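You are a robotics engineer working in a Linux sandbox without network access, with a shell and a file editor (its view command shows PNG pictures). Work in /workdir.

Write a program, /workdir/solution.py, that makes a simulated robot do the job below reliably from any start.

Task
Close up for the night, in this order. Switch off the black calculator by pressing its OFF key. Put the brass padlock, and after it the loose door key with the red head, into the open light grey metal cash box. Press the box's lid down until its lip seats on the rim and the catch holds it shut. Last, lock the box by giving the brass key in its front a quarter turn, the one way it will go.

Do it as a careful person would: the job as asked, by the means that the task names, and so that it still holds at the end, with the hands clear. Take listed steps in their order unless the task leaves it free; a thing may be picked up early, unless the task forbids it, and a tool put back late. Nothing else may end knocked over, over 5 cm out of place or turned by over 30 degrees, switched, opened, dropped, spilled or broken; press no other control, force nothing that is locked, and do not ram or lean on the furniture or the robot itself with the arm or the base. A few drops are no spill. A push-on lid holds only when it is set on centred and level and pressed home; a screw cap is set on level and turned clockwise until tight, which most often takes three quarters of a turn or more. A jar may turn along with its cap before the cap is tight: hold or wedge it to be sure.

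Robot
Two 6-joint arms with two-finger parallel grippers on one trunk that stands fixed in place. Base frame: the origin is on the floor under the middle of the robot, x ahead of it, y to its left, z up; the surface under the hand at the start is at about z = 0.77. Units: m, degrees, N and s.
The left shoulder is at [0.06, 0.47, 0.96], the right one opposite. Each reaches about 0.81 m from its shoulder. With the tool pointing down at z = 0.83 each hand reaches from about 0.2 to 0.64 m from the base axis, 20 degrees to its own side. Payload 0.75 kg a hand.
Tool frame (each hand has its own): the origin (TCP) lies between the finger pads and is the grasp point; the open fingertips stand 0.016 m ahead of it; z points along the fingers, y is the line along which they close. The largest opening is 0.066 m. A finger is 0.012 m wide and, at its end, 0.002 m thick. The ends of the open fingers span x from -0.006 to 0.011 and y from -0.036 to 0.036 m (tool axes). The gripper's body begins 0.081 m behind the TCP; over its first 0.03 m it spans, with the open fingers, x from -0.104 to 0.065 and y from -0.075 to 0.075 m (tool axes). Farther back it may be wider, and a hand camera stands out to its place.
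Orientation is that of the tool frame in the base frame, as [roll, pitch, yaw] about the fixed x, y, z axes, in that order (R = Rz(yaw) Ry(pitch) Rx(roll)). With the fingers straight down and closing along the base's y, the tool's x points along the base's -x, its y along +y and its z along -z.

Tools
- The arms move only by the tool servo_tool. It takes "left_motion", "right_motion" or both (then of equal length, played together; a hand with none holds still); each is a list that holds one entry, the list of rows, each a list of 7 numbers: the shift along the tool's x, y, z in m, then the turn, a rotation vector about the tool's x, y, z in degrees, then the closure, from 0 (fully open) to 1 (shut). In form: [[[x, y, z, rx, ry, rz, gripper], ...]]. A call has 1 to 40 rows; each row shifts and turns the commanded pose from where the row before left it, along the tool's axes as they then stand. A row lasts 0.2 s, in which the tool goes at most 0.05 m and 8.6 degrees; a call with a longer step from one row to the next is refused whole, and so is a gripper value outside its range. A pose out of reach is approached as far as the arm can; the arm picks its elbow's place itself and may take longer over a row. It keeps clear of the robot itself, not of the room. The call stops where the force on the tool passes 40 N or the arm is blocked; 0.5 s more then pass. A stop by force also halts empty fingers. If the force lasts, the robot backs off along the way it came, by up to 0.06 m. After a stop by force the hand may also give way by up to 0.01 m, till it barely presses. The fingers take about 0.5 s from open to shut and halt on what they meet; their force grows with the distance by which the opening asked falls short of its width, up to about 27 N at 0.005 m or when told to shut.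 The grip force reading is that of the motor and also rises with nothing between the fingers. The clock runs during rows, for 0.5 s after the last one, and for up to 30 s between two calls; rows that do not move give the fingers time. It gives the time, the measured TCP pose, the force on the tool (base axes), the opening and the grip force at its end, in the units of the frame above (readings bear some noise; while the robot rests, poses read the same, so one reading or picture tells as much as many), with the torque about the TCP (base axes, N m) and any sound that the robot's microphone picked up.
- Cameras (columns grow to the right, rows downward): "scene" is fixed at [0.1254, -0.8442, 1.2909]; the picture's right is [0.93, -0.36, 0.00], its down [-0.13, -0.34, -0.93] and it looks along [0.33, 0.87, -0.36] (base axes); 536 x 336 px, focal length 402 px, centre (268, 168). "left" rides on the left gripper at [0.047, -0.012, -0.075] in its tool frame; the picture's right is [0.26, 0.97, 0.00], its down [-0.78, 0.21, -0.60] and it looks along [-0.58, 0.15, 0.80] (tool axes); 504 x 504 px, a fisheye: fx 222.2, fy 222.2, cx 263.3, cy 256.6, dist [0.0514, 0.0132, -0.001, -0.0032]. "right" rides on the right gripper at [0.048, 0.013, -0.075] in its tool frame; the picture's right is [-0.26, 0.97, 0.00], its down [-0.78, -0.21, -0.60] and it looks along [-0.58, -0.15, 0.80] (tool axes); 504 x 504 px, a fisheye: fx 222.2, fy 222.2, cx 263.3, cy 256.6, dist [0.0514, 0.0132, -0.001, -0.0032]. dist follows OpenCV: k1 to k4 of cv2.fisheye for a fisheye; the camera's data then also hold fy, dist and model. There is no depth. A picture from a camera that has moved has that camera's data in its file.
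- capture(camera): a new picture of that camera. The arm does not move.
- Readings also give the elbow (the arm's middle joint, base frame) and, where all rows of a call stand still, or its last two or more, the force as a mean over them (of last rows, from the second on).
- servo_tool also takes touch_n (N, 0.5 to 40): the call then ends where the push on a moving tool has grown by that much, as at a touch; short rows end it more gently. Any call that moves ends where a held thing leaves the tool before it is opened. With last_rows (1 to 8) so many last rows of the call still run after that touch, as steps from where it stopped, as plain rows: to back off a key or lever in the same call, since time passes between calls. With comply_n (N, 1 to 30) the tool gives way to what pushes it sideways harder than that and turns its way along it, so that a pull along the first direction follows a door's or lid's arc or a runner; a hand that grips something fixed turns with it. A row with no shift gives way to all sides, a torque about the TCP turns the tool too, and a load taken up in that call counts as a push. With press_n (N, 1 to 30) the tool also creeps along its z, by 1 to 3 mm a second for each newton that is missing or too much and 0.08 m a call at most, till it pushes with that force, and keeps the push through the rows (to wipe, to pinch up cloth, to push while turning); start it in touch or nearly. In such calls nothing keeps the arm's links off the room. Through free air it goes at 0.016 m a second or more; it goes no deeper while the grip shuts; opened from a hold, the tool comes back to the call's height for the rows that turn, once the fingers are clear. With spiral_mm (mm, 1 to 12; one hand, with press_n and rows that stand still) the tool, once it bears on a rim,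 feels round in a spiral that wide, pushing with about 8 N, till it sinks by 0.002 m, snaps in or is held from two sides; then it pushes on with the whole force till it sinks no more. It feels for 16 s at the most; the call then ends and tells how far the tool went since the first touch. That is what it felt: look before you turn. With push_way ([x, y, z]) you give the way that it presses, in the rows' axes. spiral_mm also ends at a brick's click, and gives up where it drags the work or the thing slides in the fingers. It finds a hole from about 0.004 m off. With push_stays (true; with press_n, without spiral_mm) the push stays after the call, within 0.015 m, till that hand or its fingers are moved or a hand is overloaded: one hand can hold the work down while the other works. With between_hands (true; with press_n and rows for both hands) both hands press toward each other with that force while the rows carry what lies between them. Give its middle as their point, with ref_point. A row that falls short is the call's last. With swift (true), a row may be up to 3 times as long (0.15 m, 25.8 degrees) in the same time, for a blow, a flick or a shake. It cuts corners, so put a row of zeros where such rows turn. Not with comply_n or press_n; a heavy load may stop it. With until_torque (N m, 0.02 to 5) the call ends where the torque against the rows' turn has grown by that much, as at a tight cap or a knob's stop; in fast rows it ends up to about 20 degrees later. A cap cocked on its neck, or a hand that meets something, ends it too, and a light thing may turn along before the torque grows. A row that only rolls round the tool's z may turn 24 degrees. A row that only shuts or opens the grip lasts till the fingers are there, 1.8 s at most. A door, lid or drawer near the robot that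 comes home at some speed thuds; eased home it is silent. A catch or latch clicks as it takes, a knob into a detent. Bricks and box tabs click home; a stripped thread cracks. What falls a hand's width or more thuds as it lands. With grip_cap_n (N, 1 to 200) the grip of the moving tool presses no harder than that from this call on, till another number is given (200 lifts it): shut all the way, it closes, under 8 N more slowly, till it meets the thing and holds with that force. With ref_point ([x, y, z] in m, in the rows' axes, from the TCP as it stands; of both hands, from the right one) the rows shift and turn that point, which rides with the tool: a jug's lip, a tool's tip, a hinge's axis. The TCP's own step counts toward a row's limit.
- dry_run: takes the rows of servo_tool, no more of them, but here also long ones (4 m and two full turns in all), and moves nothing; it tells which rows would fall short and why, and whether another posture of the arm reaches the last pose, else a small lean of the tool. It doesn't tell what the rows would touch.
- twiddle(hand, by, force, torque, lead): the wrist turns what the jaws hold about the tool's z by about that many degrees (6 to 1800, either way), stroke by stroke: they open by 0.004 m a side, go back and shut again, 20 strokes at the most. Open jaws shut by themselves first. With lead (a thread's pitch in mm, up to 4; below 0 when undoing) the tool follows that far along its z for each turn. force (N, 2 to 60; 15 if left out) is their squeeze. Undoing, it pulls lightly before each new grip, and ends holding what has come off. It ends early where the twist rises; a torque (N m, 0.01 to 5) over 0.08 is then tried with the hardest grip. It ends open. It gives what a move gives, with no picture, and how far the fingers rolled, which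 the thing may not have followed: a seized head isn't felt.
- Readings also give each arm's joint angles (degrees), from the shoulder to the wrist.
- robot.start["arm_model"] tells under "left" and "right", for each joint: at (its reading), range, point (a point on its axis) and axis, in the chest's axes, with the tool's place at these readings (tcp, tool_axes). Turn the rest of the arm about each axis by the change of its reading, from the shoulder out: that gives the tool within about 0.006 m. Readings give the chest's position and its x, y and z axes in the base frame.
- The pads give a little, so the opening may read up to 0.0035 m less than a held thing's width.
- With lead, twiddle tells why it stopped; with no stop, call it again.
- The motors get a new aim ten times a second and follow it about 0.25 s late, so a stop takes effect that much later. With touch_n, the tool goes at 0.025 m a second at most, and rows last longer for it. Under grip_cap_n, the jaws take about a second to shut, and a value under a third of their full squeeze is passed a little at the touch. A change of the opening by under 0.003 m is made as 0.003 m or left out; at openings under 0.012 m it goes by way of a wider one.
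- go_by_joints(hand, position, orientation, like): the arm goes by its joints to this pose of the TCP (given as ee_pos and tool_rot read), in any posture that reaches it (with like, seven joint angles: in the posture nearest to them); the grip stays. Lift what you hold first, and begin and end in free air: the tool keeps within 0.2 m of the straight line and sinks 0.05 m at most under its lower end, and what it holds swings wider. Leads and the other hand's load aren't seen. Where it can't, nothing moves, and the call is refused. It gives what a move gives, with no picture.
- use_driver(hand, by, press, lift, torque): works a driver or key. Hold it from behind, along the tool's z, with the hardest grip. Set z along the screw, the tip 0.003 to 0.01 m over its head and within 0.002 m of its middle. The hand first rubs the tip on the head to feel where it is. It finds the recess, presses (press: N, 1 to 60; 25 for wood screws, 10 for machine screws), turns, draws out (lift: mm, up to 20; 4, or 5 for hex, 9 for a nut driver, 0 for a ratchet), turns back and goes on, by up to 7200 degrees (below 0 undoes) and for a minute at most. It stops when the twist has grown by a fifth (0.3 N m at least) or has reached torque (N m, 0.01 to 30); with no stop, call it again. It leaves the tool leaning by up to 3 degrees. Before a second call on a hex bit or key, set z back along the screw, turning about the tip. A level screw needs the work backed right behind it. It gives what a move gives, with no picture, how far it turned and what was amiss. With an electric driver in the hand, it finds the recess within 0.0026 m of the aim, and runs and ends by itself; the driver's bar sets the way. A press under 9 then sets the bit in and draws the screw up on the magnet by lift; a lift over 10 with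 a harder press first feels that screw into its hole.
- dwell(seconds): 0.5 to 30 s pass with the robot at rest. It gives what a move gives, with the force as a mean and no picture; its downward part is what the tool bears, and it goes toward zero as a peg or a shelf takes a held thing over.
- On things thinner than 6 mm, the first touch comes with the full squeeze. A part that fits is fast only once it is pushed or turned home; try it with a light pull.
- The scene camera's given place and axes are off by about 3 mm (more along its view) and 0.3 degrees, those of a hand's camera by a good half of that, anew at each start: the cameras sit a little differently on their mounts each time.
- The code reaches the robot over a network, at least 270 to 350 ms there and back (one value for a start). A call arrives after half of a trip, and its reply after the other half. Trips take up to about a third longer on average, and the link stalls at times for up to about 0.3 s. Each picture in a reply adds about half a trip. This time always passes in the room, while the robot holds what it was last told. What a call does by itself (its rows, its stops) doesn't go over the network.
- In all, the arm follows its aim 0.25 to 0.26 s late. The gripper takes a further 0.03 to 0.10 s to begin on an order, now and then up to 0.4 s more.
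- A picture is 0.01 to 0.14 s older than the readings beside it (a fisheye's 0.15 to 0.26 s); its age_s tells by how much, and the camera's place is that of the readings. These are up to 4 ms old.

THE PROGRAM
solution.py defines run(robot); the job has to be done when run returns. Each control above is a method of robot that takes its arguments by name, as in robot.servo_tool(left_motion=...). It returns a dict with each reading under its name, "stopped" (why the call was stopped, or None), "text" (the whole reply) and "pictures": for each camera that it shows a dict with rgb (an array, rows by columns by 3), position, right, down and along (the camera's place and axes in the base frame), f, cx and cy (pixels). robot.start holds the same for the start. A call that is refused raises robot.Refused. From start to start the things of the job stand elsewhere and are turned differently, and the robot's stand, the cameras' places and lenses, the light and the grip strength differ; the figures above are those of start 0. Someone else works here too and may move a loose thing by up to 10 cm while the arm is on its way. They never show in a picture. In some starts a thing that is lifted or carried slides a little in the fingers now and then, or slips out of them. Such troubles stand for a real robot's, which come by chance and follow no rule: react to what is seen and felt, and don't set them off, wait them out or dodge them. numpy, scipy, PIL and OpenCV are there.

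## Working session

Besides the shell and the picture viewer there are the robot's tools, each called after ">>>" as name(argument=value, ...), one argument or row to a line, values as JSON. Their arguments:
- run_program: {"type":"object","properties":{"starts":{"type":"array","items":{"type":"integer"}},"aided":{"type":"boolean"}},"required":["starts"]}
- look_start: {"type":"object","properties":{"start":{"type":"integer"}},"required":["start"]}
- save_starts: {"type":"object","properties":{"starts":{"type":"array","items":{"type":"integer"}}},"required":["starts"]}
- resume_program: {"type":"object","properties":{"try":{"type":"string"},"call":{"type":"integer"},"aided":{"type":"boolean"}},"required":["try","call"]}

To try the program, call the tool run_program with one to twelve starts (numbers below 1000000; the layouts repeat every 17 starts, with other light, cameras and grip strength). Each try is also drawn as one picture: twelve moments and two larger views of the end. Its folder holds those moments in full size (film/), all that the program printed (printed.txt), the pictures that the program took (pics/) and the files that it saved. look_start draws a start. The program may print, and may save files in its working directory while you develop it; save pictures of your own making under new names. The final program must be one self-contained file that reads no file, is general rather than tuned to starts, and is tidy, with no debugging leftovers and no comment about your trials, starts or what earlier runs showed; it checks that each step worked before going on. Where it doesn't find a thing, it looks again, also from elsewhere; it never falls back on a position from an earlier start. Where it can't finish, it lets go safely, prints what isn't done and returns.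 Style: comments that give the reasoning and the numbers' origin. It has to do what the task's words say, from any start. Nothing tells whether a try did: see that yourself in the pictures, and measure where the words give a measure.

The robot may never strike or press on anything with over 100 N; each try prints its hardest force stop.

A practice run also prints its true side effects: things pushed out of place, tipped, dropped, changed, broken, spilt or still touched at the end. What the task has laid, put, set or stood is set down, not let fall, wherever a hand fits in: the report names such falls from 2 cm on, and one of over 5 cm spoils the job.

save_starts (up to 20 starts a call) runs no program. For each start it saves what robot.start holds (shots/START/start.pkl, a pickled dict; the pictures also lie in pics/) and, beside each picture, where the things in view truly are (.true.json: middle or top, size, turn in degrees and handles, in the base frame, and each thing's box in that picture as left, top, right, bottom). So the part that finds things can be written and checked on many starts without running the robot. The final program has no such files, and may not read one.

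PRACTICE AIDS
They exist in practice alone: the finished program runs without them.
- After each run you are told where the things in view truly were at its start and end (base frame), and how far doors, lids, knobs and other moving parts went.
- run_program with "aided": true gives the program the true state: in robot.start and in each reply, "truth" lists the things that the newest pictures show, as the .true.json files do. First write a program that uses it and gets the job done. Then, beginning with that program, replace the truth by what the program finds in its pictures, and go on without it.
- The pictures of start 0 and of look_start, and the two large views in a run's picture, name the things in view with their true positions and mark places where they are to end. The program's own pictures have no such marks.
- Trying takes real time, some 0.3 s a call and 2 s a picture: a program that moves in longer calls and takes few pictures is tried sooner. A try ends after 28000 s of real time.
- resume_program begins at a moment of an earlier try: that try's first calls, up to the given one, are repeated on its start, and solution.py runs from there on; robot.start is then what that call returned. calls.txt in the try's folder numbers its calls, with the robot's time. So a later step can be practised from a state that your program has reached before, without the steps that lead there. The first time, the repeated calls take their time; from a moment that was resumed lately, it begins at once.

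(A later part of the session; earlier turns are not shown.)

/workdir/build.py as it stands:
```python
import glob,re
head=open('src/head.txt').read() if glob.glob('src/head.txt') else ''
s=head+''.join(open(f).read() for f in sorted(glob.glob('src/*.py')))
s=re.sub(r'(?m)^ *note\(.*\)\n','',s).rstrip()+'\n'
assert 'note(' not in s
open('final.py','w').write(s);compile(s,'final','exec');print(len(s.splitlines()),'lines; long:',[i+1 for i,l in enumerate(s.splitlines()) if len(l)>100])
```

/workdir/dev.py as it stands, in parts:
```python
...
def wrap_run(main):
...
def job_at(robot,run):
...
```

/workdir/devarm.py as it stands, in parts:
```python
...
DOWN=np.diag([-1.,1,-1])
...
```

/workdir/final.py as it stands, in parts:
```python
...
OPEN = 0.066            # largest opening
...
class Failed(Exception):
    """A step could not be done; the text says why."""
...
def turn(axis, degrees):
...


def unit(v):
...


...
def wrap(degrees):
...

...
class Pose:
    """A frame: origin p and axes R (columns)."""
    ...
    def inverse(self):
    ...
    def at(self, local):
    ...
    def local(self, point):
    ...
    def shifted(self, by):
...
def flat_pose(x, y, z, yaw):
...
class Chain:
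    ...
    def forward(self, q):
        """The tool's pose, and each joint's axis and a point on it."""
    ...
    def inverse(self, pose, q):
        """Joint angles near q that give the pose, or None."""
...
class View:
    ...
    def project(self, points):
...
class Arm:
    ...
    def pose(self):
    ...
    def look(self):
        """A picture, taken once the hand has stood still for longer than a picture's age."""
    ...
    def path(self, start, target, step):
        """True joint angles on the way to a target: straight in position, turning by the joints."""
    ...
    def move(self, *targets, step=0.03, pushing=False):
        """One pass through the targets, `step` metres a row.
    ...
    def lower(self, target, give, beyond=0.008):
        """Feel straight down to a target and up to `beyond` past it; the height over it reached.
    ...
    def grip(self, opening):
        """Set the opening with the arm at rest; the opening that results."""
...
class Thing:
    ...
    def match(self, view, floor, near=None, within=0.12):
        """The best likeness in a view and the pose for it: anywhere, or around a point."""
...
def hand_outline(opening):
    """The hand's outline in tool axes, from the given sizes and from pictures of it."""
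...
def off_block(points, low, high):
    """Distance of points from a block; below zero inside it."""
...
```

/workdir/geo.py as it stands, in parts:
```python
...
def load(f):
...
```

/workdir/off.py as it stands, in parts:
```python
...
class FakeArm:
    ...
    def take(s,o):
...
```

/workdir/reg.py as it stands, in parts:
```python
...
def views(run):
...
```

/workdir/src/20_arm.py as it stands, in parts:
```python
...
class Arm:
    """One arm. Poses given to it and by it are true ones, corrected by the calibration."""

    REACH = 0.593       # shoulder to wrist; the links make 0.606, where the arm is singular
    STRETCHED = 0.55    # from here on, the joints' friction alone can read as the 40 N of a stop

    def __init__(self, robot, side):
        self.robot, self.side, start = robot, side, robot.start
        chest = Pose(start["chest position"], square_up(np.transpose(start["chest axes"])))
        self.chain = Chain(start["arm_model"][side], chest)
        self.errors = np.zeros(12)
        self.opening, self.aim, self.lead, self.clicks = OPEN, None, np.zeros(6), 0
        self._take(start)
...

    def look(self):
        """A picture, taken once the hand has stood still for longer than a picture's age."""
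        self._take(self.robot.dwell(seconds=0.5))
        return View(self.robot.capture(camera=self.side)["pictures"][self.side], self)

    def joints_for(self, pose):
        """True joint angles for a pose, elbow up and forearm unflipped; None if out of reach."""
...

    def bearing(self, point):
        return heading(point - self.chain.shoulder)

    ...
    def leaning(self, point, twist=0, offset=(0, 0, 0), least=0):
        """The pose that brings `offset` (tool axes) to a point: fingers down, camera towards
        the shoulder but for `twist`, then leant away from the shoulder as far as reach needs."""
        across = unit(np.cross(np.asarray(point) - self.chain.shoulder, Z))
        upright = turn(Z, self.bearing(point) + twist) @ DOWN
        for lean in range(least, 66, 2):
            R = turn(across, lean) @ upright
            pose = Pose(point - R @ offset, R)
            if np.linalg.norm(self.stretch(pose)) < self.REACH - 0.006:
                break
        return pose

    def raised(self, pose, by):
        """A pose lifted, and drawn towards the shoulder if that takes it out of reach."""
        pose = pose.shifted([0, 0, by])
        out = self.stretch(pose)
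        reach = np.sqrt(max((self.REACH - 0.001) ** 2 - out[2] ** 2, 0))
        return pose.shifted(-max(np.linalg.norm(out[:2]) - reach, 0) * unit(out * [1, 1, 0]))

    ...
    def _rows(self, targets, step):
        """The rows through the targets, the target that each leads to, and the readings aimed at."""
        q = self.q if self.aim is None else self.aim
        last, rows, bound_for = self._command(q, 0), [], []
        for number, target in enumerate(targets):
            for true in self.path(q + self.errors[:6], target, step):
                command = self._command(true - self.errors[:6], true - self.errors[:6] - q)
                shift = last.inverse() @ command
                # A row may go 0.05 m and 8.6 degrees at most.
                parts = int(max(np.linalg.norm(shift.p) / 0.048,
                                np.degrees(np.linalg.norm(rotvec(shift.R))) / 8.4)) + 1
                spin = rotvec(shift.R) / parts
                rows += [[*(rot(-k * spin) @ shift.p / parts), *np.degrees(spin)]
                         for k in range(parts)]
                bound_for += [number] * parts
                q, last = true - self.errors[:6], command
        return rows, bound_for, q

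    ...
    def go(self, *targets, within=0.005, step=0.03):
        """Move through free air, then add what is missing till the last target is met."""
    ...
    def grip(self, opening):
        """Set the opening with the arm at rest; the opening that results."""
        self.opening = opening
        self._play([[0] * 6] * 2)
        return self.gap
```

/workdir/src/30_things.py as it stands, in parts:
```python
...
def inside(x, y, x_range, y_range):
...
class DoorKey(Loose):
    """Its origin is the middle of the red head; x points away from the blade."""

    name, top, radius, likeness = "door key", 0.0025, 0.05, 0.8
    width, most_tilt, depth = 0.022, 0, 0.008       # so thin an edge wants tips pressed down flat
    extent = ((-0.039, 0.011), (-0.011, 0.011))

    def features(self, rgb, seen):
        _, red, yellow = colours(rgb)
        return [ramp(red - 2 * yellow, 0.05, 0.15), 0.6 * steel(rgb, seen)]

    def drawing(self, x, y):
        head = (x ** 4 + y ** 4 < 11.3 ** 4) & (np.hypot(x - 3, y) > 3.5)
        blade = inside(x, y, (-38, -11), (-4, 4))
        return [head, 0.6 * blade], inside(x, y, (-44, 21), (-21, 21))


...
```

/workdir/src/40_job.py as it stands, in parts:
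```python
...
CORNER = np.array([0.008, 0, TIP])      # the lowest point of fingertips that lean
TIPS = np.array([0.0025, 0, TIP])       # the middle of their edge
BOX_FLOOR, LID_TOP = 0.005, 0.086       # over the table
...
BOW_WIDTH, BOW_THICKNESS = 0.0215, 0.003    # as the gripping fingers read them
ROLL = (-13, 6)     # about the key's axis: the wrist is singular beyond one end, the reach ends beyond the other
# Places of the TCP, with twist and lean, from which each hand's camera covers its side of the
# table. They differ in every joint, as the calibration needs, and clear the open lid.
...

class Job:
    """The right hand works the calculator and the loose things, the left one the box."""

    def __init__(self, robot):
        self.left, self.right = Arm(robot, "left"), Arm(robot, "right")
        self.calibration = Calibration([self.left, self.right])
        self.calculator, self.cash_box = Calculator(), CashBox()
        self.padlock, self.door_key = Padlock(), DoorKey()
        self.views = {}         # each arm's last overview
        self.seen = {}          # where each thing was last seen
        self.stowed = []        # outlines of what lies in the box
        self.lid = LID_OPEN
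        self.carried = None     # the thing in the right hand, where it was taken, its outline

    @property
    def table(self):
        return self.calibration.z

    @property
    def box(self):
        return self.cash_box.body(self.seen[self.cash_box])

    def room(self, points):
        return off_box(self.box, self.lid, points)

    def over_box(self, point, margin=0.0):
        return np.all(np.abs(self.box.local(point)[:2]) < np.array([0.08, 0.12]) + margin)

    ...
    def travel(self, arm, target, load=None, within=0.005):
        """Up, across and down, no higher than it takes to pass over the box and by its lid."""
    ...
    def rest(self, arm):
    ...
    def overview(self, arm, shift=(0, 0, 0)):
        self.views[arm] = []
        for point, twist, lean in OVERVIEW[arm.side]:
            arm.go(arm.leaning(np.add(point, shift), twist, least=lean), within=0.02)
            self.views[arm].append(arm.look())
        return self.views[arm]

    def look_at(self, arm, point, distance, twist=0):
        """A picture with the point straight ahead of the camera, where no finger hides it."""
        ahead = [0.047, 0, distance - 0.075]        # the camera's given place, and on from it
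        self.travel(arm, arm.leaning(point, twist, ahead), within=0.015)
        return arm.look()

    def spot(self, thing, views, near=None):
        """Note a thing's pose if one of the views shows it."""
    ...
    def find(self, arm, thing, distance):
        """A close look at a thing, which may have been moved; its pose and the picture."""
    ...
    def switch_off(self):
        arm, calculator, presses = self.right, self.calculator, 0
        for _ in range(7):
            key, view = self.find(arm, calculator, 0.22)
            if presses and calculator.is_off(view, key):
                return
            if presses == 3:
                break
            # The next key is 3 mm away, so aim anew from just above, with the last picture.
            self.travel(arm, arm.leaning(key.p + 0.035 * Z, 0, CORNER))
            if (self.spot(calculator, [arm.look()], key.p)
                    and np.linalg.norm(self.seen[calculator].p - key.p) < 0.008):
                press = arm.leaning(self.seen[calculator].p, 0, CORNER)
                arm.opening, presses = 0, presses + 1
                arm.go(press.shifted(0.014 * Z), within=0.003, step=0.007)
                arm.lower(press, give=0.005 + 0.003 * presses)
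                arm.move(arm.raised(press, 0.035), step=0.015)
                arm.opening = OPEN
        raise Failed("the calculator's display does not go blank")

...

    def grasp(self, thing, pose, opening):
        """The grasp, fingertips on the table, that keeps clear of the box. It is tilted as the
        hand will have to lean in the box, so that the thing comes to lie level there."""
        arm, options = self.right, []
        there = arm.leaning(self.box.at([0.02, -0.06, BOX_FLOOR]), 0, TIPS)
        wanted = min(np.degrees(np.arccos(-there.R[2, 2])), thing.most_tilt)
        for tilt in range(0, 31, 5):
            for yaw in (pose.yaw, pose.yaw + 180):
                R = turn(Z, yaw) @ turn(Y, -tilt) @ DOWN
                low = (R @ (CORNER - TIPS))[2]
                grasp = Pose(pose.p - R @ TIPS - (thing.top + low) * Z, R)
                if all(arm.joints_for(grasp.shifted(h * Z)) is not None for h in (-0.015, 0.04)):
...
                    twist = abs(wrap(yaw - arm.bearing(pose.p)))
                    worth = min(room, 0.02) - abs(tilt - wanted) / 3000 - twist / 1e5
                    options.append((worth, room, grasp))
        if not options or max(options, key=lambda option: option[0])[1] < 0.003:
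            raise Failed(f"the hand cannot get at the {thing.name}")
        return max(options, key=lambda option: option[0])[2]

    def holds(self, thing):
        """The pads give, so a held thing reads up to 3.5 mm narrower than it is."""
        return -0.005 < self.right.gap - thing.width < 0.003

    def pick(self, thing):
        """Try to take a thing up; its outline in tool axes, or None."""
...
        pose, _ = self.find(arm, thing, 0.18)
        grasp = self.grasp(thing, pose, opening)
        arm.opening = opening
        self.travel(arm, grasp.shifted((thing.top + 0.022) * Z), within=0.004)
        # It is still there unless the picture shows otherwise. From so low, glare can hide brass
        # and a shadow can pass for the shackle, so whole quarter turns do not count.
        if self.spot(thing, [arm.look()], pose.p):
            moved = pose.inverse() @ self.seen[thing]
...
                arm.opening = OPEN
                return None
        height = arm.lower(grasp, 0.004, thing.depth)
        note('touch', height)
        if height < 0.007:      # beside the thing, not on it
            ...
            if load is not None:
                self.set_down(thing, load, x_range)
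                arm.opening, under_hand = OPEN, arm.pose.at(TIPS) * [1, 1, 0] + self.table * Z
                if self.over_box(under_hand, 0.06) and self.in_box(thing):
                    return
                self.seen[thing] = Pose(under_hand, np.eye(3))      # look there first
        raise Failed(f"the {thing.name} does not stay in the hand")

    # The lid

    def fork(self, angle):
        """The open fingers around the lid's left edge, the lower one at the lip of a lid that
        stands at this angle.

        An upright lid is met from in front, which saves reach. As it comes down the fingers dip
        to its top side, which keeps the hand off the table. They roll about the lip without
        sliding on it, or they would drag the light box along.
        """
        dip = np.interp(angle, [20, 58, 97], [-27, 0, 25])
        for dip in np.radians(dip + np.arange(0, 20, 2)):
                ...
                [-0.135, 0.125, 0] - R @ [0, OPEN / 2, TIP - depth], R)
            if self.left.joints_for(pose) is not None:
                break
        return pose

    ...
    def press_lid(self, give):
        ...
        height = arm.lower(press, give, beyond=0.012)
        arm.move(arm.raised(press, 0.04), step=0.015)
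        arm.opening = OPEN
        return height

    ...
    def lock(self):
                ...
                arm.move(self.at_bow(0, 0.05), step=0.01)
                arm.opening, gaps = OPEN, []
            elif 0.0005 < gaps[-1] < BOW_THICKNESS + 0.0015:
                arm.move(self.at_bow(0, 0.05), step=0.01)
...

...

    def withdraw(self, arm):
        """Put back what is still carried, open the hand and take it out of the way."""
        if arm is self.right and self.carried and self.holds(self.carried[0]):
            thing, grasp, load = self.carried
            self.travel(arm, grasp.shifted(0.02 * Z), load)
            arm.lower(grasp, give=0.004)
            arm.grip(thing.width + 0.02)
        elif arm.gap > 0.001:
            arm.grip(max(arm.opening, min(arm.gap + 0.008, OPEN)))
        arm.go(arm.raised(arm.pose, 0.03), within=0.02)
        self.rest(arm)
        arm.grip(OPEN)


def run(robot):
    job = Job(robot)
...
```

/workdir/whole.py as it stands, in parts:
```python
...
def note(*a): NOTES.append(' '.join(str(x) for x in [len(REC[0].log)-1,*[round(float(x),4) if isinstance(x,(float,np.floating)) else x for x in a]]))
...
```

```bash
cd /workdir; cat > tk.py <<'E'
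from off import *
def trace(run,a,b,h,name):
    L=pickle.load(open(run+'/log.pkl','rb'));A=FakeArm(L[0][2],h);e,z=pickle.load(open(run+'/cal.pkl','rb'));e=e[h=='right']
    for i in range(a,min(b+1,len(L))):
        n,k,o=L[i];T=[t for t in o.get('truth') or [] if t['name']==name and 'centre' in t]
        s=' '.join(str(T[0].get(x)) for x in('centre','yaw','tilt','now') if x in T[0]) if T else ''
        if 'right_ee_pos' in o:
            A.take(o);P=A.chain.forward(A.q+e[:6])[0]@A.chain.forward(A.q)[0].inverse()@A.read
            print(i,((P.at(TIPS)-[0,0,z])*1000).round(1),'roll %.1f'%np.degrees(np.arcsin(P.R[2,1])),'lean %.1f'%np.degrees(np.arcsin(P.R[2,0])),'Fz',o[h+'_ft_force'][2],'gap',o[h+'_finger_gap'],s,'STOP' if o.get('stopped') else '')
trace('runs/'+sys.argv[1],int(sys.argv[2]),int(sys.argv[3]),sys.argv[4],sys.argv[5])
E
grep -E "door key|gap" runs/016_start46/notes.txt | sed -n '4,12p'; python3 tk.py 016_start46 100 108 right 'door key'; python3 tk.py 016_start46 121 125 right 'door key'; grep -E "door key|gap" runs/016_start47/notes.txt | sed -n '4,12p'; python3 tk.py 016_start47 104 112 right 'door key'
```

```text
86 door key 0.9608 [ 0.4632 -0.1474  0.7741] 164.5
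89 door key 0.9764 [ 0.4627 -0.1479  0.7741] 164.5
92 door key 0.9608 [ 0.4628 -0.1478  0.7741] 163.0
102 gap 0.0133
110 door key 0.9749 [ 0.4675 -0.1497  0.7741] 170.0
113 door key 0.9635 [ 0.4676 -0.149   0.7741] 170.0
124 gap 0.0217
125 gap 0.0217
127 gap 0.0217
100 [ 460.8 -147.     1. ] roll 0.2 lean 0.1 Fz 10.4 gap 0.038 [0.47, -0.148, 0.772] -15.0 0 
101 [ 461.1 -146.7    1.1] roll 0.3 lean 0.1 Fz 14.5 gap 0.0384 [0.47, -0.148, 0.772] -15.0 0 
102 [ 462.2 -147.1    1.2] roll 0.2 lean -0.2 Fz 13.9 gap 0.0133 [0.476, -0.147, 0.773] -9.0 0 
103 [ 462.2 -146.8    1.4] roll 0.3 lean -0.2 Fz -0.3 gap 0.0384 [0.475, -0.148, 0.772] -9.0 0 
104 [ 461.2 -147.1   38.7] roll -0.3 lean 0.4 Fz -9.1 gap 0.0384 [0.475, -0.148, 0.772] -9.0 0 
105 [428.9  36.1 209.4] roll 0.1 lean -26.4 Fz -7.9 gap 0.0661 [0.475, -0.148, 0.772] -9.0 0 
106 [429.   36.5 209.7] roll 0.1 lean -26.4 Fz -8.1 gap 0.0661 [0.475, -0.148, 0.772] -9.0 0 
108 [ 498.3 -118.6   91. ] roll -0.2 lean 0.2 Fz -3.8 gap 0.0661 [0.475, -0.148, 0.772] -9.0 0 
121 [ 467.9 -149.3    1.1] roll -0.1 lean -0.1 Fz 8.1 gap 0.0376 [0.475, -0.148, 0.772] -9.0 0 
122 [ 468.  -149.2    1. ] roll -0.1 lean -0.2 Fz 11.7 gap 0.0376 [0.475, -0.148, 0.772] -9.0 0 
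123 [ 468.6 -148.8    1.2] roll 0.1 lean -0.3 Fz 14.4 gap 0.0376 [0.476, -0.147, 0.772] -9.0 0 
124 [ 469.  -148.4    1.2] roll 0.1 lean -0.4 Fz 14.1 gap 0.0217 [0.476, -0.147, 0.772] -10.0 0 
125 [ 466.8 -149.7   12.4] roll -0.4 lean 0.1 Fz -8.5 gap 0.0217 [0.474, -0.148, 0.784] -10.0 1 
89 door key 0.9705 [ 0.4395 -0.1805  0.7766] 167.0
92 door key 0.9777 [ 0.439  -0.181   0.7766] 167.0
95 door key 0.967 [ 0.4397 -0.1803  0.7766] 165.5
107 gap 0.0138
115 door key 0.9811 [ 0.4418 -0.1888  0.7766] 157.0
118 door key 0.9688 [ 0.4419 -0.1893  0.7766] 158.5
130 gap 0.0219
131 gap 0.0219
133 gap 0.0219
104 [ 437.2 -180.4   -1.1] roll -0.2 lean -0.2 Fz 7.4 gap 0.0375 [0.446, -0.184, 0.772] -14.0 0 
105 [ 437.4 -180.2   -1.3] roll -0.1 lean -0.3 Fz 13.5 gap 0.037 [0.446, -0.184, 0.772] -14.0 0 
106 [ 437.6 -180.2   -1.3] roll -0.1 lean -0.3 Fz 18.5 gap 0.0373 [0.446, -0.184, 0.772] -14.0 0 
107 [ 438.9 -179.8   -1.3] roll 0.1 lean -0.6 Fz 16.6 gap 0.0138 [0.449, -0.187, 0.773] -24.0 1 
108 [ 439.  -179.1   -1.2] roll 0.3 lean -0.7 Fz 1.3 gap 0.0375 [0.448, -0.195, 0.772] -24.0 0 
109 [ 436.2 -181.    35.1] roll -0.6 lean 0.1 Fz -9.2 gap 0.0378 [0.448, -0.195, 0.772] -24.0 0 
110 [434.9   3.4 212.2] roll 0.0 lean -20.3 Fz -10.2 gap 0.0656 [0.448, -0.195, 0.772] -24.0 0 
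111 [435.    3.6 212.5] roll 0.0 lean -20.4 Fz -8.1 gap 0.0656 [0.448, -0.195, 0.772] -24.0 0 
```

```bash
cd /workdir; cat > solution.py <<'E'
import sys;sys.path.insert(0,'/workdir')
from dev import *
def main(robot):
    j=job_at(robot,'016_start46');a=j.right;a.opening=.038
    print(a.grip(0));v=a.look()
    c=v.project(a.pose.at(TIPS)).astype(int)
    cv2.imwrite('/workdir/v/keygrip.png',cv2.resize(v.rgb[c[1]-70:c[1]+50,c[0]-70:c[0]+70,::-1],None,fx=6,fy=6,interpolation=cv2.INTER_CUBIC))
    print([t for t in robot.log[-1][2]['truth'] if t['name'] in('door key','lace mat')])
run=wrap_run(main)
E
```

```text
(no output)
```

>>> resume_program(
  try="016_start46",
  call=101,
  aided=true,
)

```text
start 46: the program ran to its end; ended at 225 s after 3 calls; force stops 2, the hardest at 40 N; side effects: mat is still touched; key is still touched; picture: runs/017_start46/film.png
truly, at the start (base frame, m): off key middle [0.665, -0.183, 0.787], slid to -0.0 (shut 0.0, open 0.002); padlock middle [0.442, -0.222, 0.779], turned 45.0 degrees; cash box top [0.5, 0.07, 0.775], turned -90.0 degrees; door key middle [0.47, -0.148, 0.772], turned -15.0 degrees; cash box lid middle [0.63, 0.071, 0.905], turned to 105.0 degrees (shut 0.0, open 105.0); cash box key middle [0.393, 0.07, 0.804], turned to 90.0 degrees (shut 0.0, open 90.0); lace mat middle [0.37, -0.19, 0.771], turned -88.0 degrees; cash box middle [0.5, 0.07, 0.798], turned -90.0 degrees
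truly, at the end (base frame, m): off key middle [0.665, -0.182, 0.787], slid to -0.0 (shut 0.0, open 0.002); padlock middle [0.512, -0.003, 0.783], turned 180.0 degrees; cash box top [0.5, 0.07, 0.775], turned -90.0 degrees; door key middle [0.476, -0.147, 0.773], turned -9.0 degrees; cash box lid middle [0.63, 0.072, 0.905], turned to 105.0 degrees (shut 0.0, open 105.0); cash box key middle [0.393, 0.07, 0.804], turned to 90.0 degrees (shut 0.0, open 90.0); lace mat middle [0.375, -0.179, 0.771], turned -88.0 degrees; clear key middle [0.655, -0.12, 0.787], slid to -0.0 (shut 0.0, open 0.002); minus key middle [0.659, -0.141, 0.787], slid to -0.0 (shut 0.0, open 0.002); divide key middle [0.662, -0.162, 0.787], slid to -0.0 (shut 0.0, open 0.002); lace mat middle [0.665, -0.165, 0.771], turned -89.0 degrees; cash box middle [0.5, 0.07, 0.798], turned -90.0 degrees; equals key middle [0.676, -0.117, 0.787], slid to -0.0 (shut 0.0, open 0.002); plus key middle [0.68, -0.137, 0.787], slid to -0.0 (shut 0.0, open 0.002); times key middle [0.683, -0.158, 0.787], slid to -0.0 (shut 0.0, open 0.002); percent key middle [0.686, -0.179, 0.787], slid to -0.0 (shut 0.0, open 0.002)
truly, parts that move: off key slides from 0 (shut) to 2 (open) mm: -0 at the start, -0 to 2 on the way, -0 at the end; cash box lid turns from 0 (shut) to 105 (open) degrees: 105 at the start, 105 to 105 on the way, 105 at the end; cash box key turns from 0 (shut) to 90 (open) degrees: 90 at the start, 90 to 90 on the way, 90 at the end; clear key slides from 0 (shut) to 2 (open) mm: -0 at the start, -0 to -0 on the way, -0 at the end; equals key slides from 0 (shut) to 2 (open) mm: -0 at the start, -0 to -0 on the way, -0 at the end; minus key slides from 0 (shut) to 2 (open) mm: -0 at the start,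 -0 to -0 on the way, -0 at the end; point key slides from 0 (shut) to 2 (open) mm: -0 at the start, -0 to -0 on the way, -0 at the end; divide key slides from 0 (shut) to 2 (open) mm: -0 at the start, -0 to -0 on the way, -0 at the end
0.0133
[{'name': 'door key', 'centre': [0.476, -0.147, 0.773], 'size': [0.05, 0.023, 0.002], 'yaw': -9.0, 'tilt': 0, 'foot_top_z': [0.771, 0.774]}, {'name': 'lace mat', 'centre': [0.375, -0.179, 0.771], 'size': [0.45, 0.27, 0.001], 'yaw': -88.0, 'tilt': 0, 'foot_top_z': [0.77, 0.771]}, {'name': 'lace mat', 'centre': [0.665, -0.165, 0.771], 'size': [0.45, 0.29, 0.001], 'yaw': -89.0, 'tilt': 0, 'foot_top_z': [0.77, 0.771]}]
```

View /workdir/v/keygrip.png

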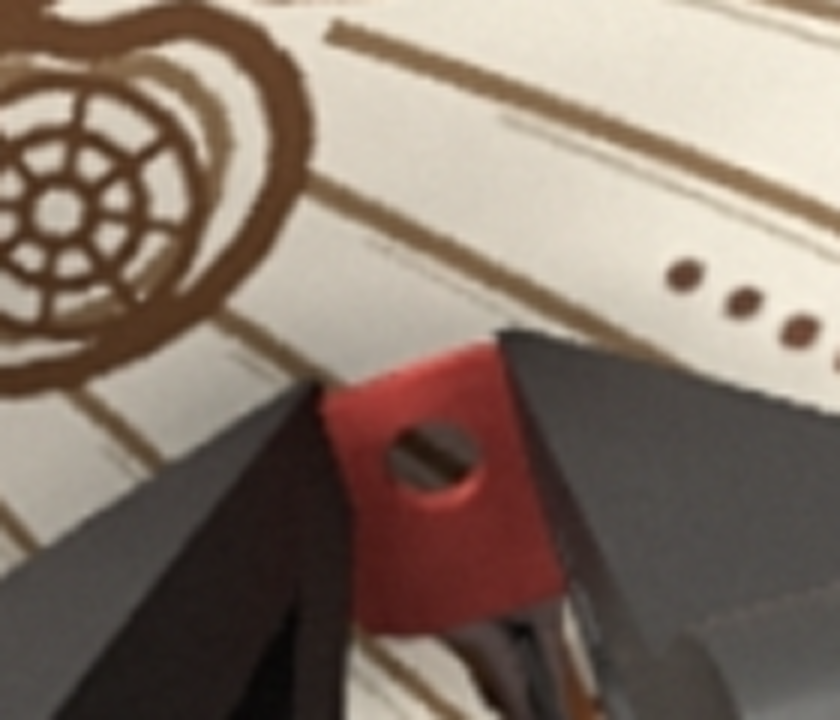

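```bash
cd /workdir; cat > solution.py <<'E'
import sys;sys.path.insert(0,'/workdir')
from dev import *
def main(robot):
    j=job_at(robot,'016_start47');a=j.right;a.opening=.038
    for w in (.030,.024,.020,.016,0):
        o=robot.servo_tool(right_motion=[[[0]*6+[1-x/OPEN] for x in np.linspace(a.opening,w,3)[1:].tolist()]]);a.opening=w
        print(w,o['right_finger_gap'],o['right_gripper_force'],o['right_ft_force'],[(t['centre'],t['yaw']) for t in o['truth'] if t['name'] in('door key',)])
run=wrap_run(main)
E
```

```text
(no output)
```

>>> resume_program(
  try="016_start47",
  call=106,
  aided=true,
)

```text
start 47: the program ran to its end; ended at 229 s after 5 calls; force stops 1, the hardest at 40 N; side effects: mat is still touched; key is still touched; picture: runs/018_start47/film.png
truly, at the start (base frame, m): off key middle [0.665, -0.233, 0.787], slid to -0.0 (shut 0.0, open 0.002); padlock middle [0.302, -0.11, 0.779], turned 89.0 degrees; cash box top [0.5, 0.02, 0.775], turned -90.0 degrees; door key middle [0.446, -0.184, 0.772], turned -14.0 degrees; cash box lid middle [0.63, 0.021, 0.905], turned to 105.0 degrees (shut 0.0, open 105.0); cash box key middle [0.393, 0.02, 0.804], turned to 90.0 degrees (shut 0.0, open 90.0); lace mat middle [0.37, -0.24, 0.771], turned -88.0 degrees; cash box middle [0.5, 0.02, 0.798], turned -90.0 degrees
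truly, at the end (base frame, m): off key middle [0.664, -0.233, 0.787], slid to -0.0 (shut 0.0, open 0.002); padlock middle [0.5, -0.02, 0.783], turned 133.0 degrees; cash box top [0.5, 0.02, 0.775], turned -90.0 degrees; door key middle [0.451, -0.183, 0.773], turned -12.0 degrees; cash box lid middle [0.63, 0.022, 0.905], turned to 105.0 degrees (shut 0.0, open 105.0); cash box key middle [0.393, 0.02, 0.804], turned to 90.0 degrees (shut 0.0, open 90.0); lace mat middle [0.375, -0.23, 0.771], turned -88.0 degrees; cash box middle [0.5, 0.02, 0.798], turned -90.0 degrees; clear key middle [0.654, -0.171, 0.787], slid to -0.0 (shut 0.0, open 0.002); minus key middle [0.657, -0.191, 0.787], slid to -0.0 (shut 0.0, open 0.002); divide key middle [0.661, -0.212, 0.787], slid to -0.0 (shut 0.0, open 0.002); lace mat middle [0.665, -0.215, 0.771], turned -89.0 degrees; equals key middle [0.675, -0.167, 0.787], slid to -0.0 (shut 0.0, open 0.002); plus key middle [0.679, -0.188, 0.787], slid to -0.0 (shut 0.0, open 0.002); times key middle [0.682, -0.209, 0.787], slid to -0.0 (shut 0.0, open 0.002); percent key middle [0.685, -0.229, 0.787], slid to -0.0 (shut 0.0, open 0.002)
truly, parts that move: off key slides from 0 (shut) to 2 (open) mm: -0 at the start, -0 to 2 on the way, -0 at the end; cash box lid turns from 0 (shut) to 105 (open) degrees: 105 at the start, 105 to 105 on the way, 105 at the end; cash box key turns from 0 (shut) to 90 (open) degrees: 90 at the start, 90 to 90 on the way, 90 at the end; clear key slides from 0 (shut) to 2 (open) mm: -0 at the start, -0 to -0 on the way, -0 at the end; minus key slides from 0 (shut) to 2 (open) mm: -0 at the start, -0 to -0 on the way, -0 at the end; equals key slides from 0 (shut) to 2 (open) mm: -0 at the start, -0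 to -0 on the way, -0 at the end; divide key slides from 0 (shut) to 2 (open) mm: -0 at the start, -0 to -0 on the way, -0 at the end; plus key slides from 0 (shut) to 2 (open) mm: -0 at the start, -0 to -0 on the way, -0 at the end
0.03 0.0316 3.7 [-0.9, -1.4, 15.5] [([0.447, -0.183, 0.772], -14.0)]
0.024 0.0251 2.9 [5.6, 3.2, 16.6] [([0.448, -0.182, 0.772], -12.0)]
0.02 0.0208 1.7 [4.7, 3.1, 15.9] [([0.449, -0.183, 0.772], -7.0)]
0.016 0.017 2.4 [5.2, 2.6, 16.8] [([0.45, -0.184, 0.772], -11.0)]
0 0.0132 26.9 [-0.3, -1.7, 13.6] [([0.451, -0.183, 0.773], -12.0)]
```

```bash
cd /workdir; cat > t_kg.py <<'E'
from off import *
import re
for run in sorted(sum([glob.glob('runs/%s*'%a) for a in sys.argv[1:]],[])):
    L=pickle.load(open(run+'/log.pkl','rb'));A=FakeArm(L[0][2],'right');e,z=pickle.load(open(run+'/cal.pkl','rb'));e=e[1]
    N=[l.strip() for l in open(run+'/notes.txt')];K=[];prev=''
    for l in N:
        m=re.match(r'(\d+) door key \S+ \[(.*)\] (\S+)',l)
        if m: K.append((np.array(m[2].split(),float),float(m[3])))
        if ' gap ' in l and ' touch ' in prev and K:
            i=int(l.split()[0]);A.take(L[i-1][2]);P=A.chain.forward(A.q+e[:6])[0]@A.chain.forward(A.q)[0].inverse()@A.read
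            t=[[x for x in L[c][2]['truth'] if x['name']=='door key'][0] for c in(i-1,i)]
            d=(np.array(t[1]['centre'])-t[0]['centre'])@P.R
            A.take(L[i][2]);P2=A.chain.forward(A.q+e[:6])[0]@A.chain.forward(A.q)[0].inverse()@A.read
            d=d-(P2.p-P.p)@P.R
            print(run[5:],'head close',(P.local(K[-2][0])[:2]*1e3).round(1),'hover',(P.local(K[-1][0])[:2]*1e3).round(1),'blade',int(np.sign(-P.R[0,0]*np.cos(np.radians(K[-1][1]))-P.R[1,0]*np.sin(np.radians(K[-1][1])))),'dx %.1f'%(d[0]*1e3),'dyaw',t[1]['yaw']-t[0]['yaw'],'gap',l.split()[2])
        prev=l
E
python3 t_kg.py 014 015 016
```

```text
014_start35 head close [3.3 1. ] hover [3.2 0.9] blade 1 dx 1.6 dyaw 2.0 gap 0.0218
014_start36 head close [1.7 1. ] hover [1.5 1.5] blade -1 dx -0.0 dyaw 1.0 gap 0.0218
014_start37 head close [ 3.5 -0.8] hover [ 4.2 -0.6] blade 1 dx 1.4 dyaw 4.0 gap 0.0218
014_start40 head close [ 4.6 -3.4] hover [ 4.9 -2.7] blade -1 dx -0.7 dyaw 1.0 gap 0.0218
015_start38 head close [ 5.2 -2.3] hover [ 5.  -2.2] blade -1 dx -1.4 dyaw 2.0 gap 0.022
015_start39 head close [2.  0.6] hover [2.5 0.5] blade 1 dx 1.0 dyaw 3.0 gap 0.0219
015_start41 head close [6.  1.7] hover [5.6 1.2] blade 1 dx 0.5 dyaw 6.0 gap 0.0222
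015_start42 head close [ 2.4 -1.9] hover [ 2.6 -1.2] blade 1 dx 1.7 dyaw -3.0 gap 0.022
015_start43 head close [4.  2.6] hover [4.5 2.6] blade 1 dx 1.5 dyaw 2.0 gap 0.0221
015_start49 head close [5.  0.1] hover [4.9 0.1] blade -1 dx -1.1 dyaw 2.0 gap 0.0218
016_start44 head close [1.7 0.9] hover [2.3 1.3] blade 1 dx -0.2 dyaw 2.0 gap 0.0218
016_start45 head close [2.1 0.6] hover [2.5 0.8] blade 1 dx 0.8 dyaw 0.0 gap 0.0221
016_start45 head close [ 4.4 -1.7] hover [ 4.9 -1.7] blade 1 dx 0.4 dyaw 1.0 gap 0.0221
016_start46 head close [ 0.6 -0.7] hover [ 0.5 -0.6] blade -1 dx -4.4 dyaw 6.0 gap 0.0133
016_start46 head close [ 3.4 -1.1] hover [ 3.5 -0.4] blade -1 dx 0.3 dyaw -1.0 gap 0.0217
016_start47 head close [ 0.9 -0.5] hover [0.4 0.3] blade -1 dx -2.5 dyaw -10.0 gap 0.0138
016_start47 head close [ 2.3 -0.6] hover [ 2. -1.] blade -1 dx -0.2 dyaw 2.0 gap 0.0219
016_start48 head close [ 2.4 -1.3] hover [ 2.3 -1.4] blade 1 dx 1.4 dyaw 8.0 gap 0.022
016_start50 head close [1.3 0.5] hover [1.8 0.6] blade 1 dx -0.1 dyaw 1.0 gap 0.022
016_start51 head close [ 2.9 -0.5] hover [ 2.8 -0.4] blade -1 dx -0.3 dyaw 4.0 gap 0.0218
016_start66 head close [ 5.3 -0.6] hover [ 5.1 -0.5] blade -1 dx -1.6 dyaw -1.0 gap 0.022
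```

```bash
cd /workdir; cat > solution.py <<'E'
import sys;sys.path.insert(0,'/workdir')
from dev import *
import dev;dev.note=lambda *a:None
def main(robot):
    j=job_at(robot,'016_start47');a=j.right;th=j.door_key
    j.seen[th]=flat_pose(.441,-.188,j.table,157)
    for want,flip in ((7,0),(8,0),(9,0),(10,0),(7,1),(8.5,1),(0,1),(-1,1)):
        a.opening=OPEN;pose,_=j.find(a,th,.18)
        R=turn(Z,pose.yaw+180*(1-flip))@DOWN
        g=Pose(pose.p-R@[want/1000,0,TIP]-th.top*Z,R);a.opening=.038
        j.travel(a,g.shifted(.015*Z),within=.003);h=a.lower(g,.004,.008);x=a.pose.local(pose.p)[:2]*1e3
        print(want,flip,x.round(1),a.grip(0));a.grip(.038);a.move(g.shifted(.04*Z),step=.015)
run=wrap_run(main)
E
```

```text
(no output)
```

>>> resume_program(
  try="016_start47",
  call=109,
)

```text
start 47: the program ran to its end; ended at 432 s after 114 calls; force stops 0; side effects: none; picture: runs/019_start47/film.png
truly, at the start (base frame, m): off key middle [0.665, -0.233, 0.787], slid to -0.0 (shut 0.0, open 0.002); padlock middle [0.302, -0.11, 0.779], turned 89.0 degrees; cash box top [0.5, 0.02, 0.775], turned -90.0 degrees; door key middle [0.446, -0.184, 0.772], turned -14.0 degrees; cash box lid middle [0.63, 0.021, 0.905], turned to 105.0 degrees (shut 0.0, open 105.0); cash box key middle [0.393, 0.02, 0.804], turned to 90.0 degrees (shut 0.0, open 90.0); lace mat middle [0.37, -0.24, 0.771], turned -88.0 degrees; cash box middle [0.5, 0.02, 0.798], turned -90.0 degrees
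truly, at the end (base frame, m): off key middle [0.665, -0.233, 0.787], slid to -0.0 (shut 0.0, open 0.002); padlock middle [0.501, -0.019, 0.783], turned 133.0 degrees; cash box top [0.501, 0.021, 0.775], turned -90.0 degrees; door key middle [0.451, -0.207, 0.772], turned -18.0 degrees; cash box lid middle [0.631, 0.022, 0.905], turned to 105.0 degrees (shut 0.0, open 105.0); cash box key middle [0.394, 0.021, 0.804], turned to 90.0 degrees (shut 0.0, open 90.0); lace mat middle [0.385, -0.215, 0.771], turned -89.0 degrees; clear key middle [0.655, -0.17, 0.787], slid to -0.0 (shut 0.0, open 0.002); minus key middle [0.658, -0.191, 0.787], slid to -0.0 (shut 0.0, open 0.002); divide key middle [0.661, -0.212, 0.787], slid to -0.0 (shut 0.0, open 0.002); cash box middle [0.501, 0.021, 0.798], turned -90.0 degrees; lace mat middle [0.666, -0.215, 0.771], turned -89.0 degrees; equals key middle [0.676, -0.167, 0.787], slid to -0.0 (shut 0.0, open 0.002); plus key middle [0.679, -0.188, 0.787], slid to -0.0 (shut 0.0, open 0.002); times key middle [0.683, -0.209, 0.787], slid to -0.0 (shut 0.0, open 0.002); percent key middle [0.686, -0.229, 0.787], slid to -0.0 (shut 0.0, open 0.002)
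truly, parts that move: off key slides from 0 (shut) to 2 (open) mm: -0 at the start, -0 to -0 on the way, -0 at the end; cash box lid turns from 0 (shut) to 105 (open) degrees: 105 at the start, 105 to 105 on the way, 105 at the end; cash box key turns from 0 (shut) to 90 (open) degrees: 90 at the start, 90 to 90 on the way, 90 at the end; clear key slides from 0 (shut) to 2 (open) mm: -0 at the start, -0 to -0 on the way, -0 at the end; minus key slides from 0 (shut) to 2 (open) mm: -0 at the start, -0 to -0 on the way, -0 at the end; divide key slides from 0 (shut) to 2 (open) mm: -0 at the start, -0 to -0 on the way, -0 at the end; equals key slides from 0 (shut) to 2 (open) mm: -0 at the start, -0 to -0 on the way, -0 at the end; plus key slides from 0 (shut) to 2 (open) mm: -0 at the start, -0 to -0 on the way, -0 at the end
7 0 [ 6.4 -1.6] 0.0221
8 0 [8.3 0.5] 0.0219
9 0 [ 8.  -0.9] 0.0219
10 0 [10.1  0.4] 0.0219
7 1 [6.1 0.1] 0.0132
8.5 1 [9.5 0.8] 0.0132
0 1 [-1.  0.] 0.0219
-1 1 [0.6 1.4] 0.0219
```

```bash
cd /workdir; python3 - <<'E'
s=open('src/30_things.py').read()
s=s.replace('''    """Its origin is the middle of the red head; x points away from the blade."""''',
'''    """Its origin is on the red head, 4 mm from its middle towards the blade, where the fingers
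    cannot slip off its rounded end; x points away from the blade."""''')
s=s.replace("extent = ((-0.039, 0.011), (-0.011, 0.011))","extent = ((-0.035, 0.015), (-0.011, 0.011))")
s=s.replace('''        head = (x ** 4 + y ** 4 < 11.3 ** 4) & (np.hypot(x - 3, y) > 3.5)
        blade = inside(x, y, (-38, -11), (-4, 4))
        return [head, 0.6 * blade], inside(x, y, (-44, 21), (-21, 21))''','''        head = ((x - 4) ** 4 + y ** 4 < 11.3 ** 4) & (np.hypot(x - 7, y) > 3.5)
        blade = inside(x, y, (-34, -7), (-4, 4))
        return [head, 0.6 * blade], inside(x, y, (-40, 25), (-21, 21))''')
open('src/30_things.py','w').write(s)
s=open('src/40_job.py').read()
s=s.replace("TIPS = np.array([0.0025, 0, TIP])       # the middle","TIPS = np.array([0.003, 0, TIP])        # the middle")
open('src/40_job.py','w').write(s)
E
cat > t_st.py <<'E'
from off import *
for run in sorted(sum([glob.glob('runs/%s*'%a) for a in sys.argv[1:]],[])):
    L=pickle.load(open(run+'/log.pkl','rb'));E,z=pickle.load(open(run+'/cal.pkl','rb'))
    for i,(n,k,o) in enumerate(L):
        if 'force' in (o.get('stopped') or ''):
            h='left' if 'left_motion' in k else 'right';a=FakeArm(L[0][2],h);e=E[h=='right'];out=[]
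            for c in (i-1,i):
                a.take(L[c][2]);t=a.chain.forward(a.q+e[:6])[0];out+=['%.3f'%np.linalg.norm(t.at([0,0,-.2])-a.chain.shoulder),np.degrees(a.q).round(1),L[c][2][h+'_ft_force']]
            print(run[5:],i,o['stopped'][11:17],*out,'n',len(k[h+'_motion'][0]),(np.linalg.norm(np.array(k[h+'_motion'][0])[:4,:3],axis=1)*1e3).round())
E
python3 t_st.py 015 016
```

```text
015_start42 121 row 3  0.592 [48.  56.5 35.2  0.9 75.5 58.2] [-2.2, -3.7, -10.5] 0.591 [47.9 55.1 36.5  0.8 74.9 55.2] [-10.3, -11.0, -0.9] n 12 [ 5. 10.  8.  8.]
016_start45 181 row 5  0.592 [47.1 56.  36.1  1.  78.1 76.3] [-1.6, -0.8, -9.0] 0.592 [46.5 54.2 36.   0.8 78.8 66.1] [-22.9, -25.8, -3.7] n 14 [3. 8. 8. 8.]
016_start45 182 row 4  0.592 [46.5 54.2 36.   0.8 78.8 66.1] [-22.9, -25.8, -3.7] 0.589 [46.2 53.1 37.9  0.8 78.3 56.1] [-23.6, -24.9, -3.7] n 12 [17.  6.  6.  6.]
016_start46 43 row 2  0.591 [24.9 60.7 36.2  1.3 59.2 -2.3] [2.8, 0.5, -6.9] 0.591 [24.9 59.4 36.2  1.5 59.2 -2.4] [-16.9, -7.3, 2.5] n 5 [25. 19. 24. 24.]
016_start46 44 row 3  0.591 [24.9 59.4 36.2  1.5 59.2 -2.4] [-16.9, -7.3, 2.5] 0.586 [24.8 56.8 40.5  1.2 56.4 -2.1] [-32.9, -14.6, -2.2] n 7 [26. 13. 13. 14.]
016_start47 83 row 3  0.593 [45.2 56.6 35.8  0.1 73.9  0. ] [-3.3, -3.8, -9.5] 0.589 [45.3 53.5 39.  -0.2 72.6  0.2] [-16.7, -18.2, -0.2] n 5 [ 6. 26. 26. 26.]
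```

```bash
cd /workdir; python3 - <<'E'
s=open('src/20_arm.py').read()
s=s.replace('''    STRETCHED = 0.55 ''','''    EASY = 0.584        # the most that is chosen freely: beyond it, false stops by force are common
    STRETCHED = 0.55 ''')
s=s.replace("< self.REACH - 0.006:","< self.EASY:")
s=s.replace("(self.REACH - 0.001) ** 2","self.EASY ** 2")
s=s.replace('''"""The rows through the targets, the target that each leads to, and the readings aimed at."""''','''"""The rows through the targets, the target of each row, and the readings aimed at."""''')
open('src/20_arm.py','w').write(s)

s=open('src/40_job.py').read()
a=s.index("    def grasp(");b=s.index("    # The lid")
s=s[:a]+'''    def grasp(self, thing, pose, opening):
        """The grasp, fingertips on the table, that keeps clear of the box, or None. It is tilted
        as the hand will have to lean in the box, so that the thing comes to lie level there."""
        arm, options = self.right, []
        there = arm.leaning(self.box.at([0.02, -0.06, BOX_FLOOR]), 0, TIPS)
        wanted = np.degrees(np.arccos(-there.R[2, 2]))
        for tilt in range(0, thing.most_tilt + 1, 5):
            for yaw in (pose.yaw, pose.yaw + 180):
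                R = turn(Z, yaw) @ turn(Y, -tilt) @ DOWN
                low = (R @ (CORNER - TIPS))[2]
                grasp = Pose(pose.p - R @ TIPS - (thing.top + low) * Z, R)
                room = self.room(grasp.at(hand_outline(opening)))
                if room > 0.003 and arm.reaches(grasp.shifted(-0.015 * Z), grasp.shifted(0.04 * Z)):
                    twist = abs(wrap(yaw - arm.bearing(pose.p)))
                    options.append((min(room, 0.02) - abs(tilt - wanted) / 3000 - twist / 1e5, grasp))
        return best(options)

    def drag(self, thing, pose):
        """Draw a thing that lies too near the box or too far off into the open, under the shut
        fingertips, whose rubber holds it better than the table does."""
        arm = self.right
        way = 0.05 * unit((self.box.at([-0.15, -0.3, 0]) - pose.p) * [1, 1, 0])
        touches = [arm.leaning(pose.p, twist, TIPS, lean)
                   for lean in (0, 15, 30) for twist in (0, -45, 45, -90, 90)]
        rooms = [min(self.room(touch.at(hand_outline(0))), 0.015) for touch in touches]
        touch = best((room, touch) for room, touch in zip(rooms, touches)
                     if room > 0.002 and arm.reaches(touch, touch.shifted(way)))
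        if touch is None:
            raise Failed(f"the hand cannot get at the {thing.name}")
        arm.opening = 0
        self.travel(arm, arm.raised(touch, 0.02), within=0.003)
        touch = touch.shifted(arm.lower(touch, 0.004) * Z)
        note('drag', touch.at(TIPS), touch.R[:, 2])
        arm.move(touch.shifted(way - 0.004 * Z), step=0.005, pushing=True)
        arm.move(arm.raised(touch.shifted(way), 0.04), step=0.015)
        self.seen[thing] = pose.shifted(way)

    def pick(self, thing):
        """Try to take a thing up; True if it is then `carried`."""
        arm, opening = self.right, thing.width + 0.016
        pose, _ = self.find(arm, thing, 0.18)
        grasp = self.grasp(thing, pose, opening)
        if grasp is None:
            self.drag(thing, pose)
            return False
        arm.opening = opening
        self.travel(arm, grasp.shifted((thing.top + 0.022) * Z), within=0.004)
        # It is still there unless the picture shows otherwise. From so low, glare can hide brass
        # and a shadow can pass for the shackle, so whole quarter turns do not count.
        if self.spot(thing, [arm.look()], pose.p):
            moved = pose.inverse() @ self.seen[thing]
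            if np.linalg.norm(moved.p) > 0.008 or abs(wrap(4 * moved.yaw)) / 4 > 15:
                return False
        height = arm.lower(grasp, 0.004, thing.depth)
        grasp = grasp.shifted(height * Z)
        note('touch', height)
        if height < 0.007:      # beside the thing, not on it
            # The pads give, so a thing that is held squarely reads up to 3.5 mm too narrow.
            if -0.005 < arm.grip(0) - thing.width < 0.003:
                note('gap', arm.gap)
                self.carried = grasp, arm.pose.shifted(-height * Z).local(pose.at(thing.outline()))
                arm.move(grasp.shifted(0.015 * Z), step=0.005)
                return True
            note('gap', arm.gap)
            arm.grip(opening)
        arm.move(arm.raised(grasp, 0.04), step=0.015)
        return False

    def berth(self, thing, load, x_range):
        """The pose for setting a load on the box's floor: clear of walls, lid and contents,
        and as level as can be, since the hand has to lean to reach over the wall."""
        arm, options = self.right, []
        outline = np.vstack([hand_outline(thing.width + 0.01), load])
        for x in np.arange(*x_range, 0.01):
            for y in np.arange(-0.07, 0.03, 0.01):
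                point = self.box.at([x, y, BOX_FLOOR])
                for twist in range(-150, 151, 15):
                    pose = arm.leaning(point, twist, TIPS)
                    pose = pose.shifted((point[2] - pose.at(outline)[:, 2].min()) * Z)
                    points = pose.at(outline)
                    room = min([self.room(points)]
                               + [off_block(frame.local(points), low, high).min()
                                  for frame, low, high in self.stowed])
                    drop = pose.at(load)[:, 2].mean() - point[2] - thing.top / 2
                    worth = min(room, 0.015) - drop ** 2 / 0.04 - abs(twist) / 1e5
                    options.append((worth, room, drop, pose))
        for _, room, drop, pose in sorted(options, key=lambda option: -option[0]):
            if room > 0.004 and arm.reaches(pose.shifted(-0.02 * Z), pose.shifted(0.015 * Z)):
                note('berth', room, drop, self.box.local(pose.at(TIPS)), pose.R[:, 2])
                return pose
        raise Failed(f"the hand cannot set the {thing.name} down in the box")

    def set_down(self, place):
        """Carry what is held to a pose, and let go of it once it bears there. If it slips out
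        on the way, the hand stays where that happened."""
        arm, (_, load) = self.right, self.carried
        try:
            if arm.holding:
                self.travel(arm, arm.raised(place, 0.07), load)
            if arm.holding:
                arm.go(place.shifted(0.015 * Z), within=0.004, step=0.012)
        except Failed:
            if arm.holding:
                raise
        note('gap', arm.gap)
        if arm.holding:
            height = arm.lower(place, 0.004)
            note('touch', height, arm.gap)
            arm.move(place.shifted(height * Z))
            arm.grip(arm.gap + 0.009)
        self.carried = None
        # Out of the box before the fingers open wide.
        arm.move(arm.raised(arm.pose, max(self.table + 0.09 - arm.pose.at(TIPS)[2], 0)), step=0.012)

    def in_box(self, thing):
        """Look into the box; True if the thing lies there."""
        middle = self.box.at([0, -0.03, BOX_FLOOR])
        for distance, twist in ((0.24, 0), (0.30, -50), (0.20, 40)):
            view = self.look_at(self.right, middle, distance, twist)
            score, pose = thing.match(view, self.table + BOX_FLOOR, middle, within=0.15)
            note('in box', score, self.box.local(pose.p))
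            # Against the plain floor a lesser likeness will do.
            if score > thing.likeness - 0.15 and self.over_box(pose.p):
                self.stowed.append((pose, thing.outline().min(0), thing.outline().max(0)))
                return True
            if score > thing.likeness:
                self.seen[thing] = pose
                break
        return False

    def stow(self, thing, x_range):
        """Put a thing into the box, somewhere in x_range of the box's frame."""
        arm = self.right
        for _ in range(8):
            self.find(arm, self.cash_box, 0.26)
            if self.pick(thing):
                self.set_down(self.berth(thing, self.carried[1], x_range))
                self.seen[thing] = flat_pose(*arm.pose.at(TIPS)[:2], self.table, 0)
                if self.over_box(self.seen[thing].p, 0.06) and self.in_box(thing):
                    return
        raise Failed(f"the {thing.name} does not stay in the hand")

'''+s[b:]
s=s.replace('''        ahead = [0.047, 0, distance - 0.075]        # the camera's given place, and on from it
''','''        ahead = [0.047, 0, distance - 0.075]        # the camera's given place, and on from it
        arm.opening = OPEN
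''')
s=s.replace('''        self.views[arm] = []
        for point''','''        self.views[arm], arm.opening = [], OPEN
        for point''')
s=s.replace('''                arm.move(arm.raised(press, 0.035), step=0.015)
                arm.opening = OPEN
''','''                arm.move(arm.raised(press, 0.035), step=0.015)
''')
s=s.replace('''        arm.move(arm.raised(press, 0.04), step=0.015)
        arm.opening = OPEN
''','''        arm.move(arm.raised(press, 0.04), step=0.015)
''')
s=s.replace("                arm.opening, gaps = OPEN, []\n","                gaps = []\n")
s=s.replace("            if self.left.joints_for(pose) is not None:","            if self.left.reaches(pose):")
s=s.replace("# the thing in the right hand, where it was taken, its outline","# for a thing in the right hand: where it was taken, and its outline")
s=s.replace("ROLL = (-13, 6)     # about the key's axis: the wrist is singular beyond one end, the reach ends beyond the other\n",
"ROLL = (-13, 6)     # about the key's axis: from the wrist's singularity to the end of the reach\n")
a=s.index("    def withdraw(");b=s.index("def run(")
s=s[:a]+'''    def withdraw(self, arm):
        """Put back what is still carried, let go, and take the hand out of the way."""
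        if arm is self.right and self.carried:
            self.set_down(self.carried[0])
        elif arm.holding:
            arm.grip(arm.gap + 0.015)
        self.rest(arm)
        arm.grip(OPEN)


'''+s[b:]
s=s.replace('''class Job:''','''def best(options):
    """Of pairs (worth, item), the item of most worth; None if there is none."""
    return max(options, key=lambda option: option[0], default=(0, None))[1]


class Job:''')
open('src/40_job.py','w').write(s)

s=open('src/20_arm.py').read()
s=s.replace('''    def bearing(''','''    def reaches(self, *poses):
        return all(self.joints_for(pose) is not None for pose in poses)

    def bearing(''')
s=s.replace('''    def look(self):''','''    @property
    def holding(self):
        """Fingers that are told to shut and have nothing between them read a gap of zero."""
        return self.opening == 0 and self.gap > 0.0005

    def look(self):''')
s=s.replace("        self.opening = opening\n        self._play","        self.opening = min(opening, OPEN)\n        self._play")
open('src/20_arm.py','w').write(s)
E
python3 build.py; grep -n "def travel" -A 14 src/40_job.py
```

```text
1202 lines; long: [946]
54:    def travel(self, arm, target, load=None, within=0.005):
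55-        """Up, across and down, no higher than it takes to pass over the box and by its lid."""
56-        outline = hand_outline(max(arm.opening, arm.gap))
57-        outline = outline if load is None else np.vstack([outline, load])
58-        for height in (0.075, 0.11, 0.16, 0.24):
59-            way = [arm.raised(pose, max(self.table + height - pose.at(outline)[:, 2].min(), 0))
60-                   for pose in (arm.pose, target)]
61-            across = arm.path(arm.joints_for(way[0]), way[1], 0.02)
62-            if self.cash_box not in self.seen or all(
63-                    self.room(arm.chain.forward(q)[0].at(outline)) > 0.012 for q in across):
64-                break
65-        arm.go(*way, target, within=within)
66-
67-    def rest(self, arm):
68-        self.travel(arm, REST[arm.side], within=0.02)
```

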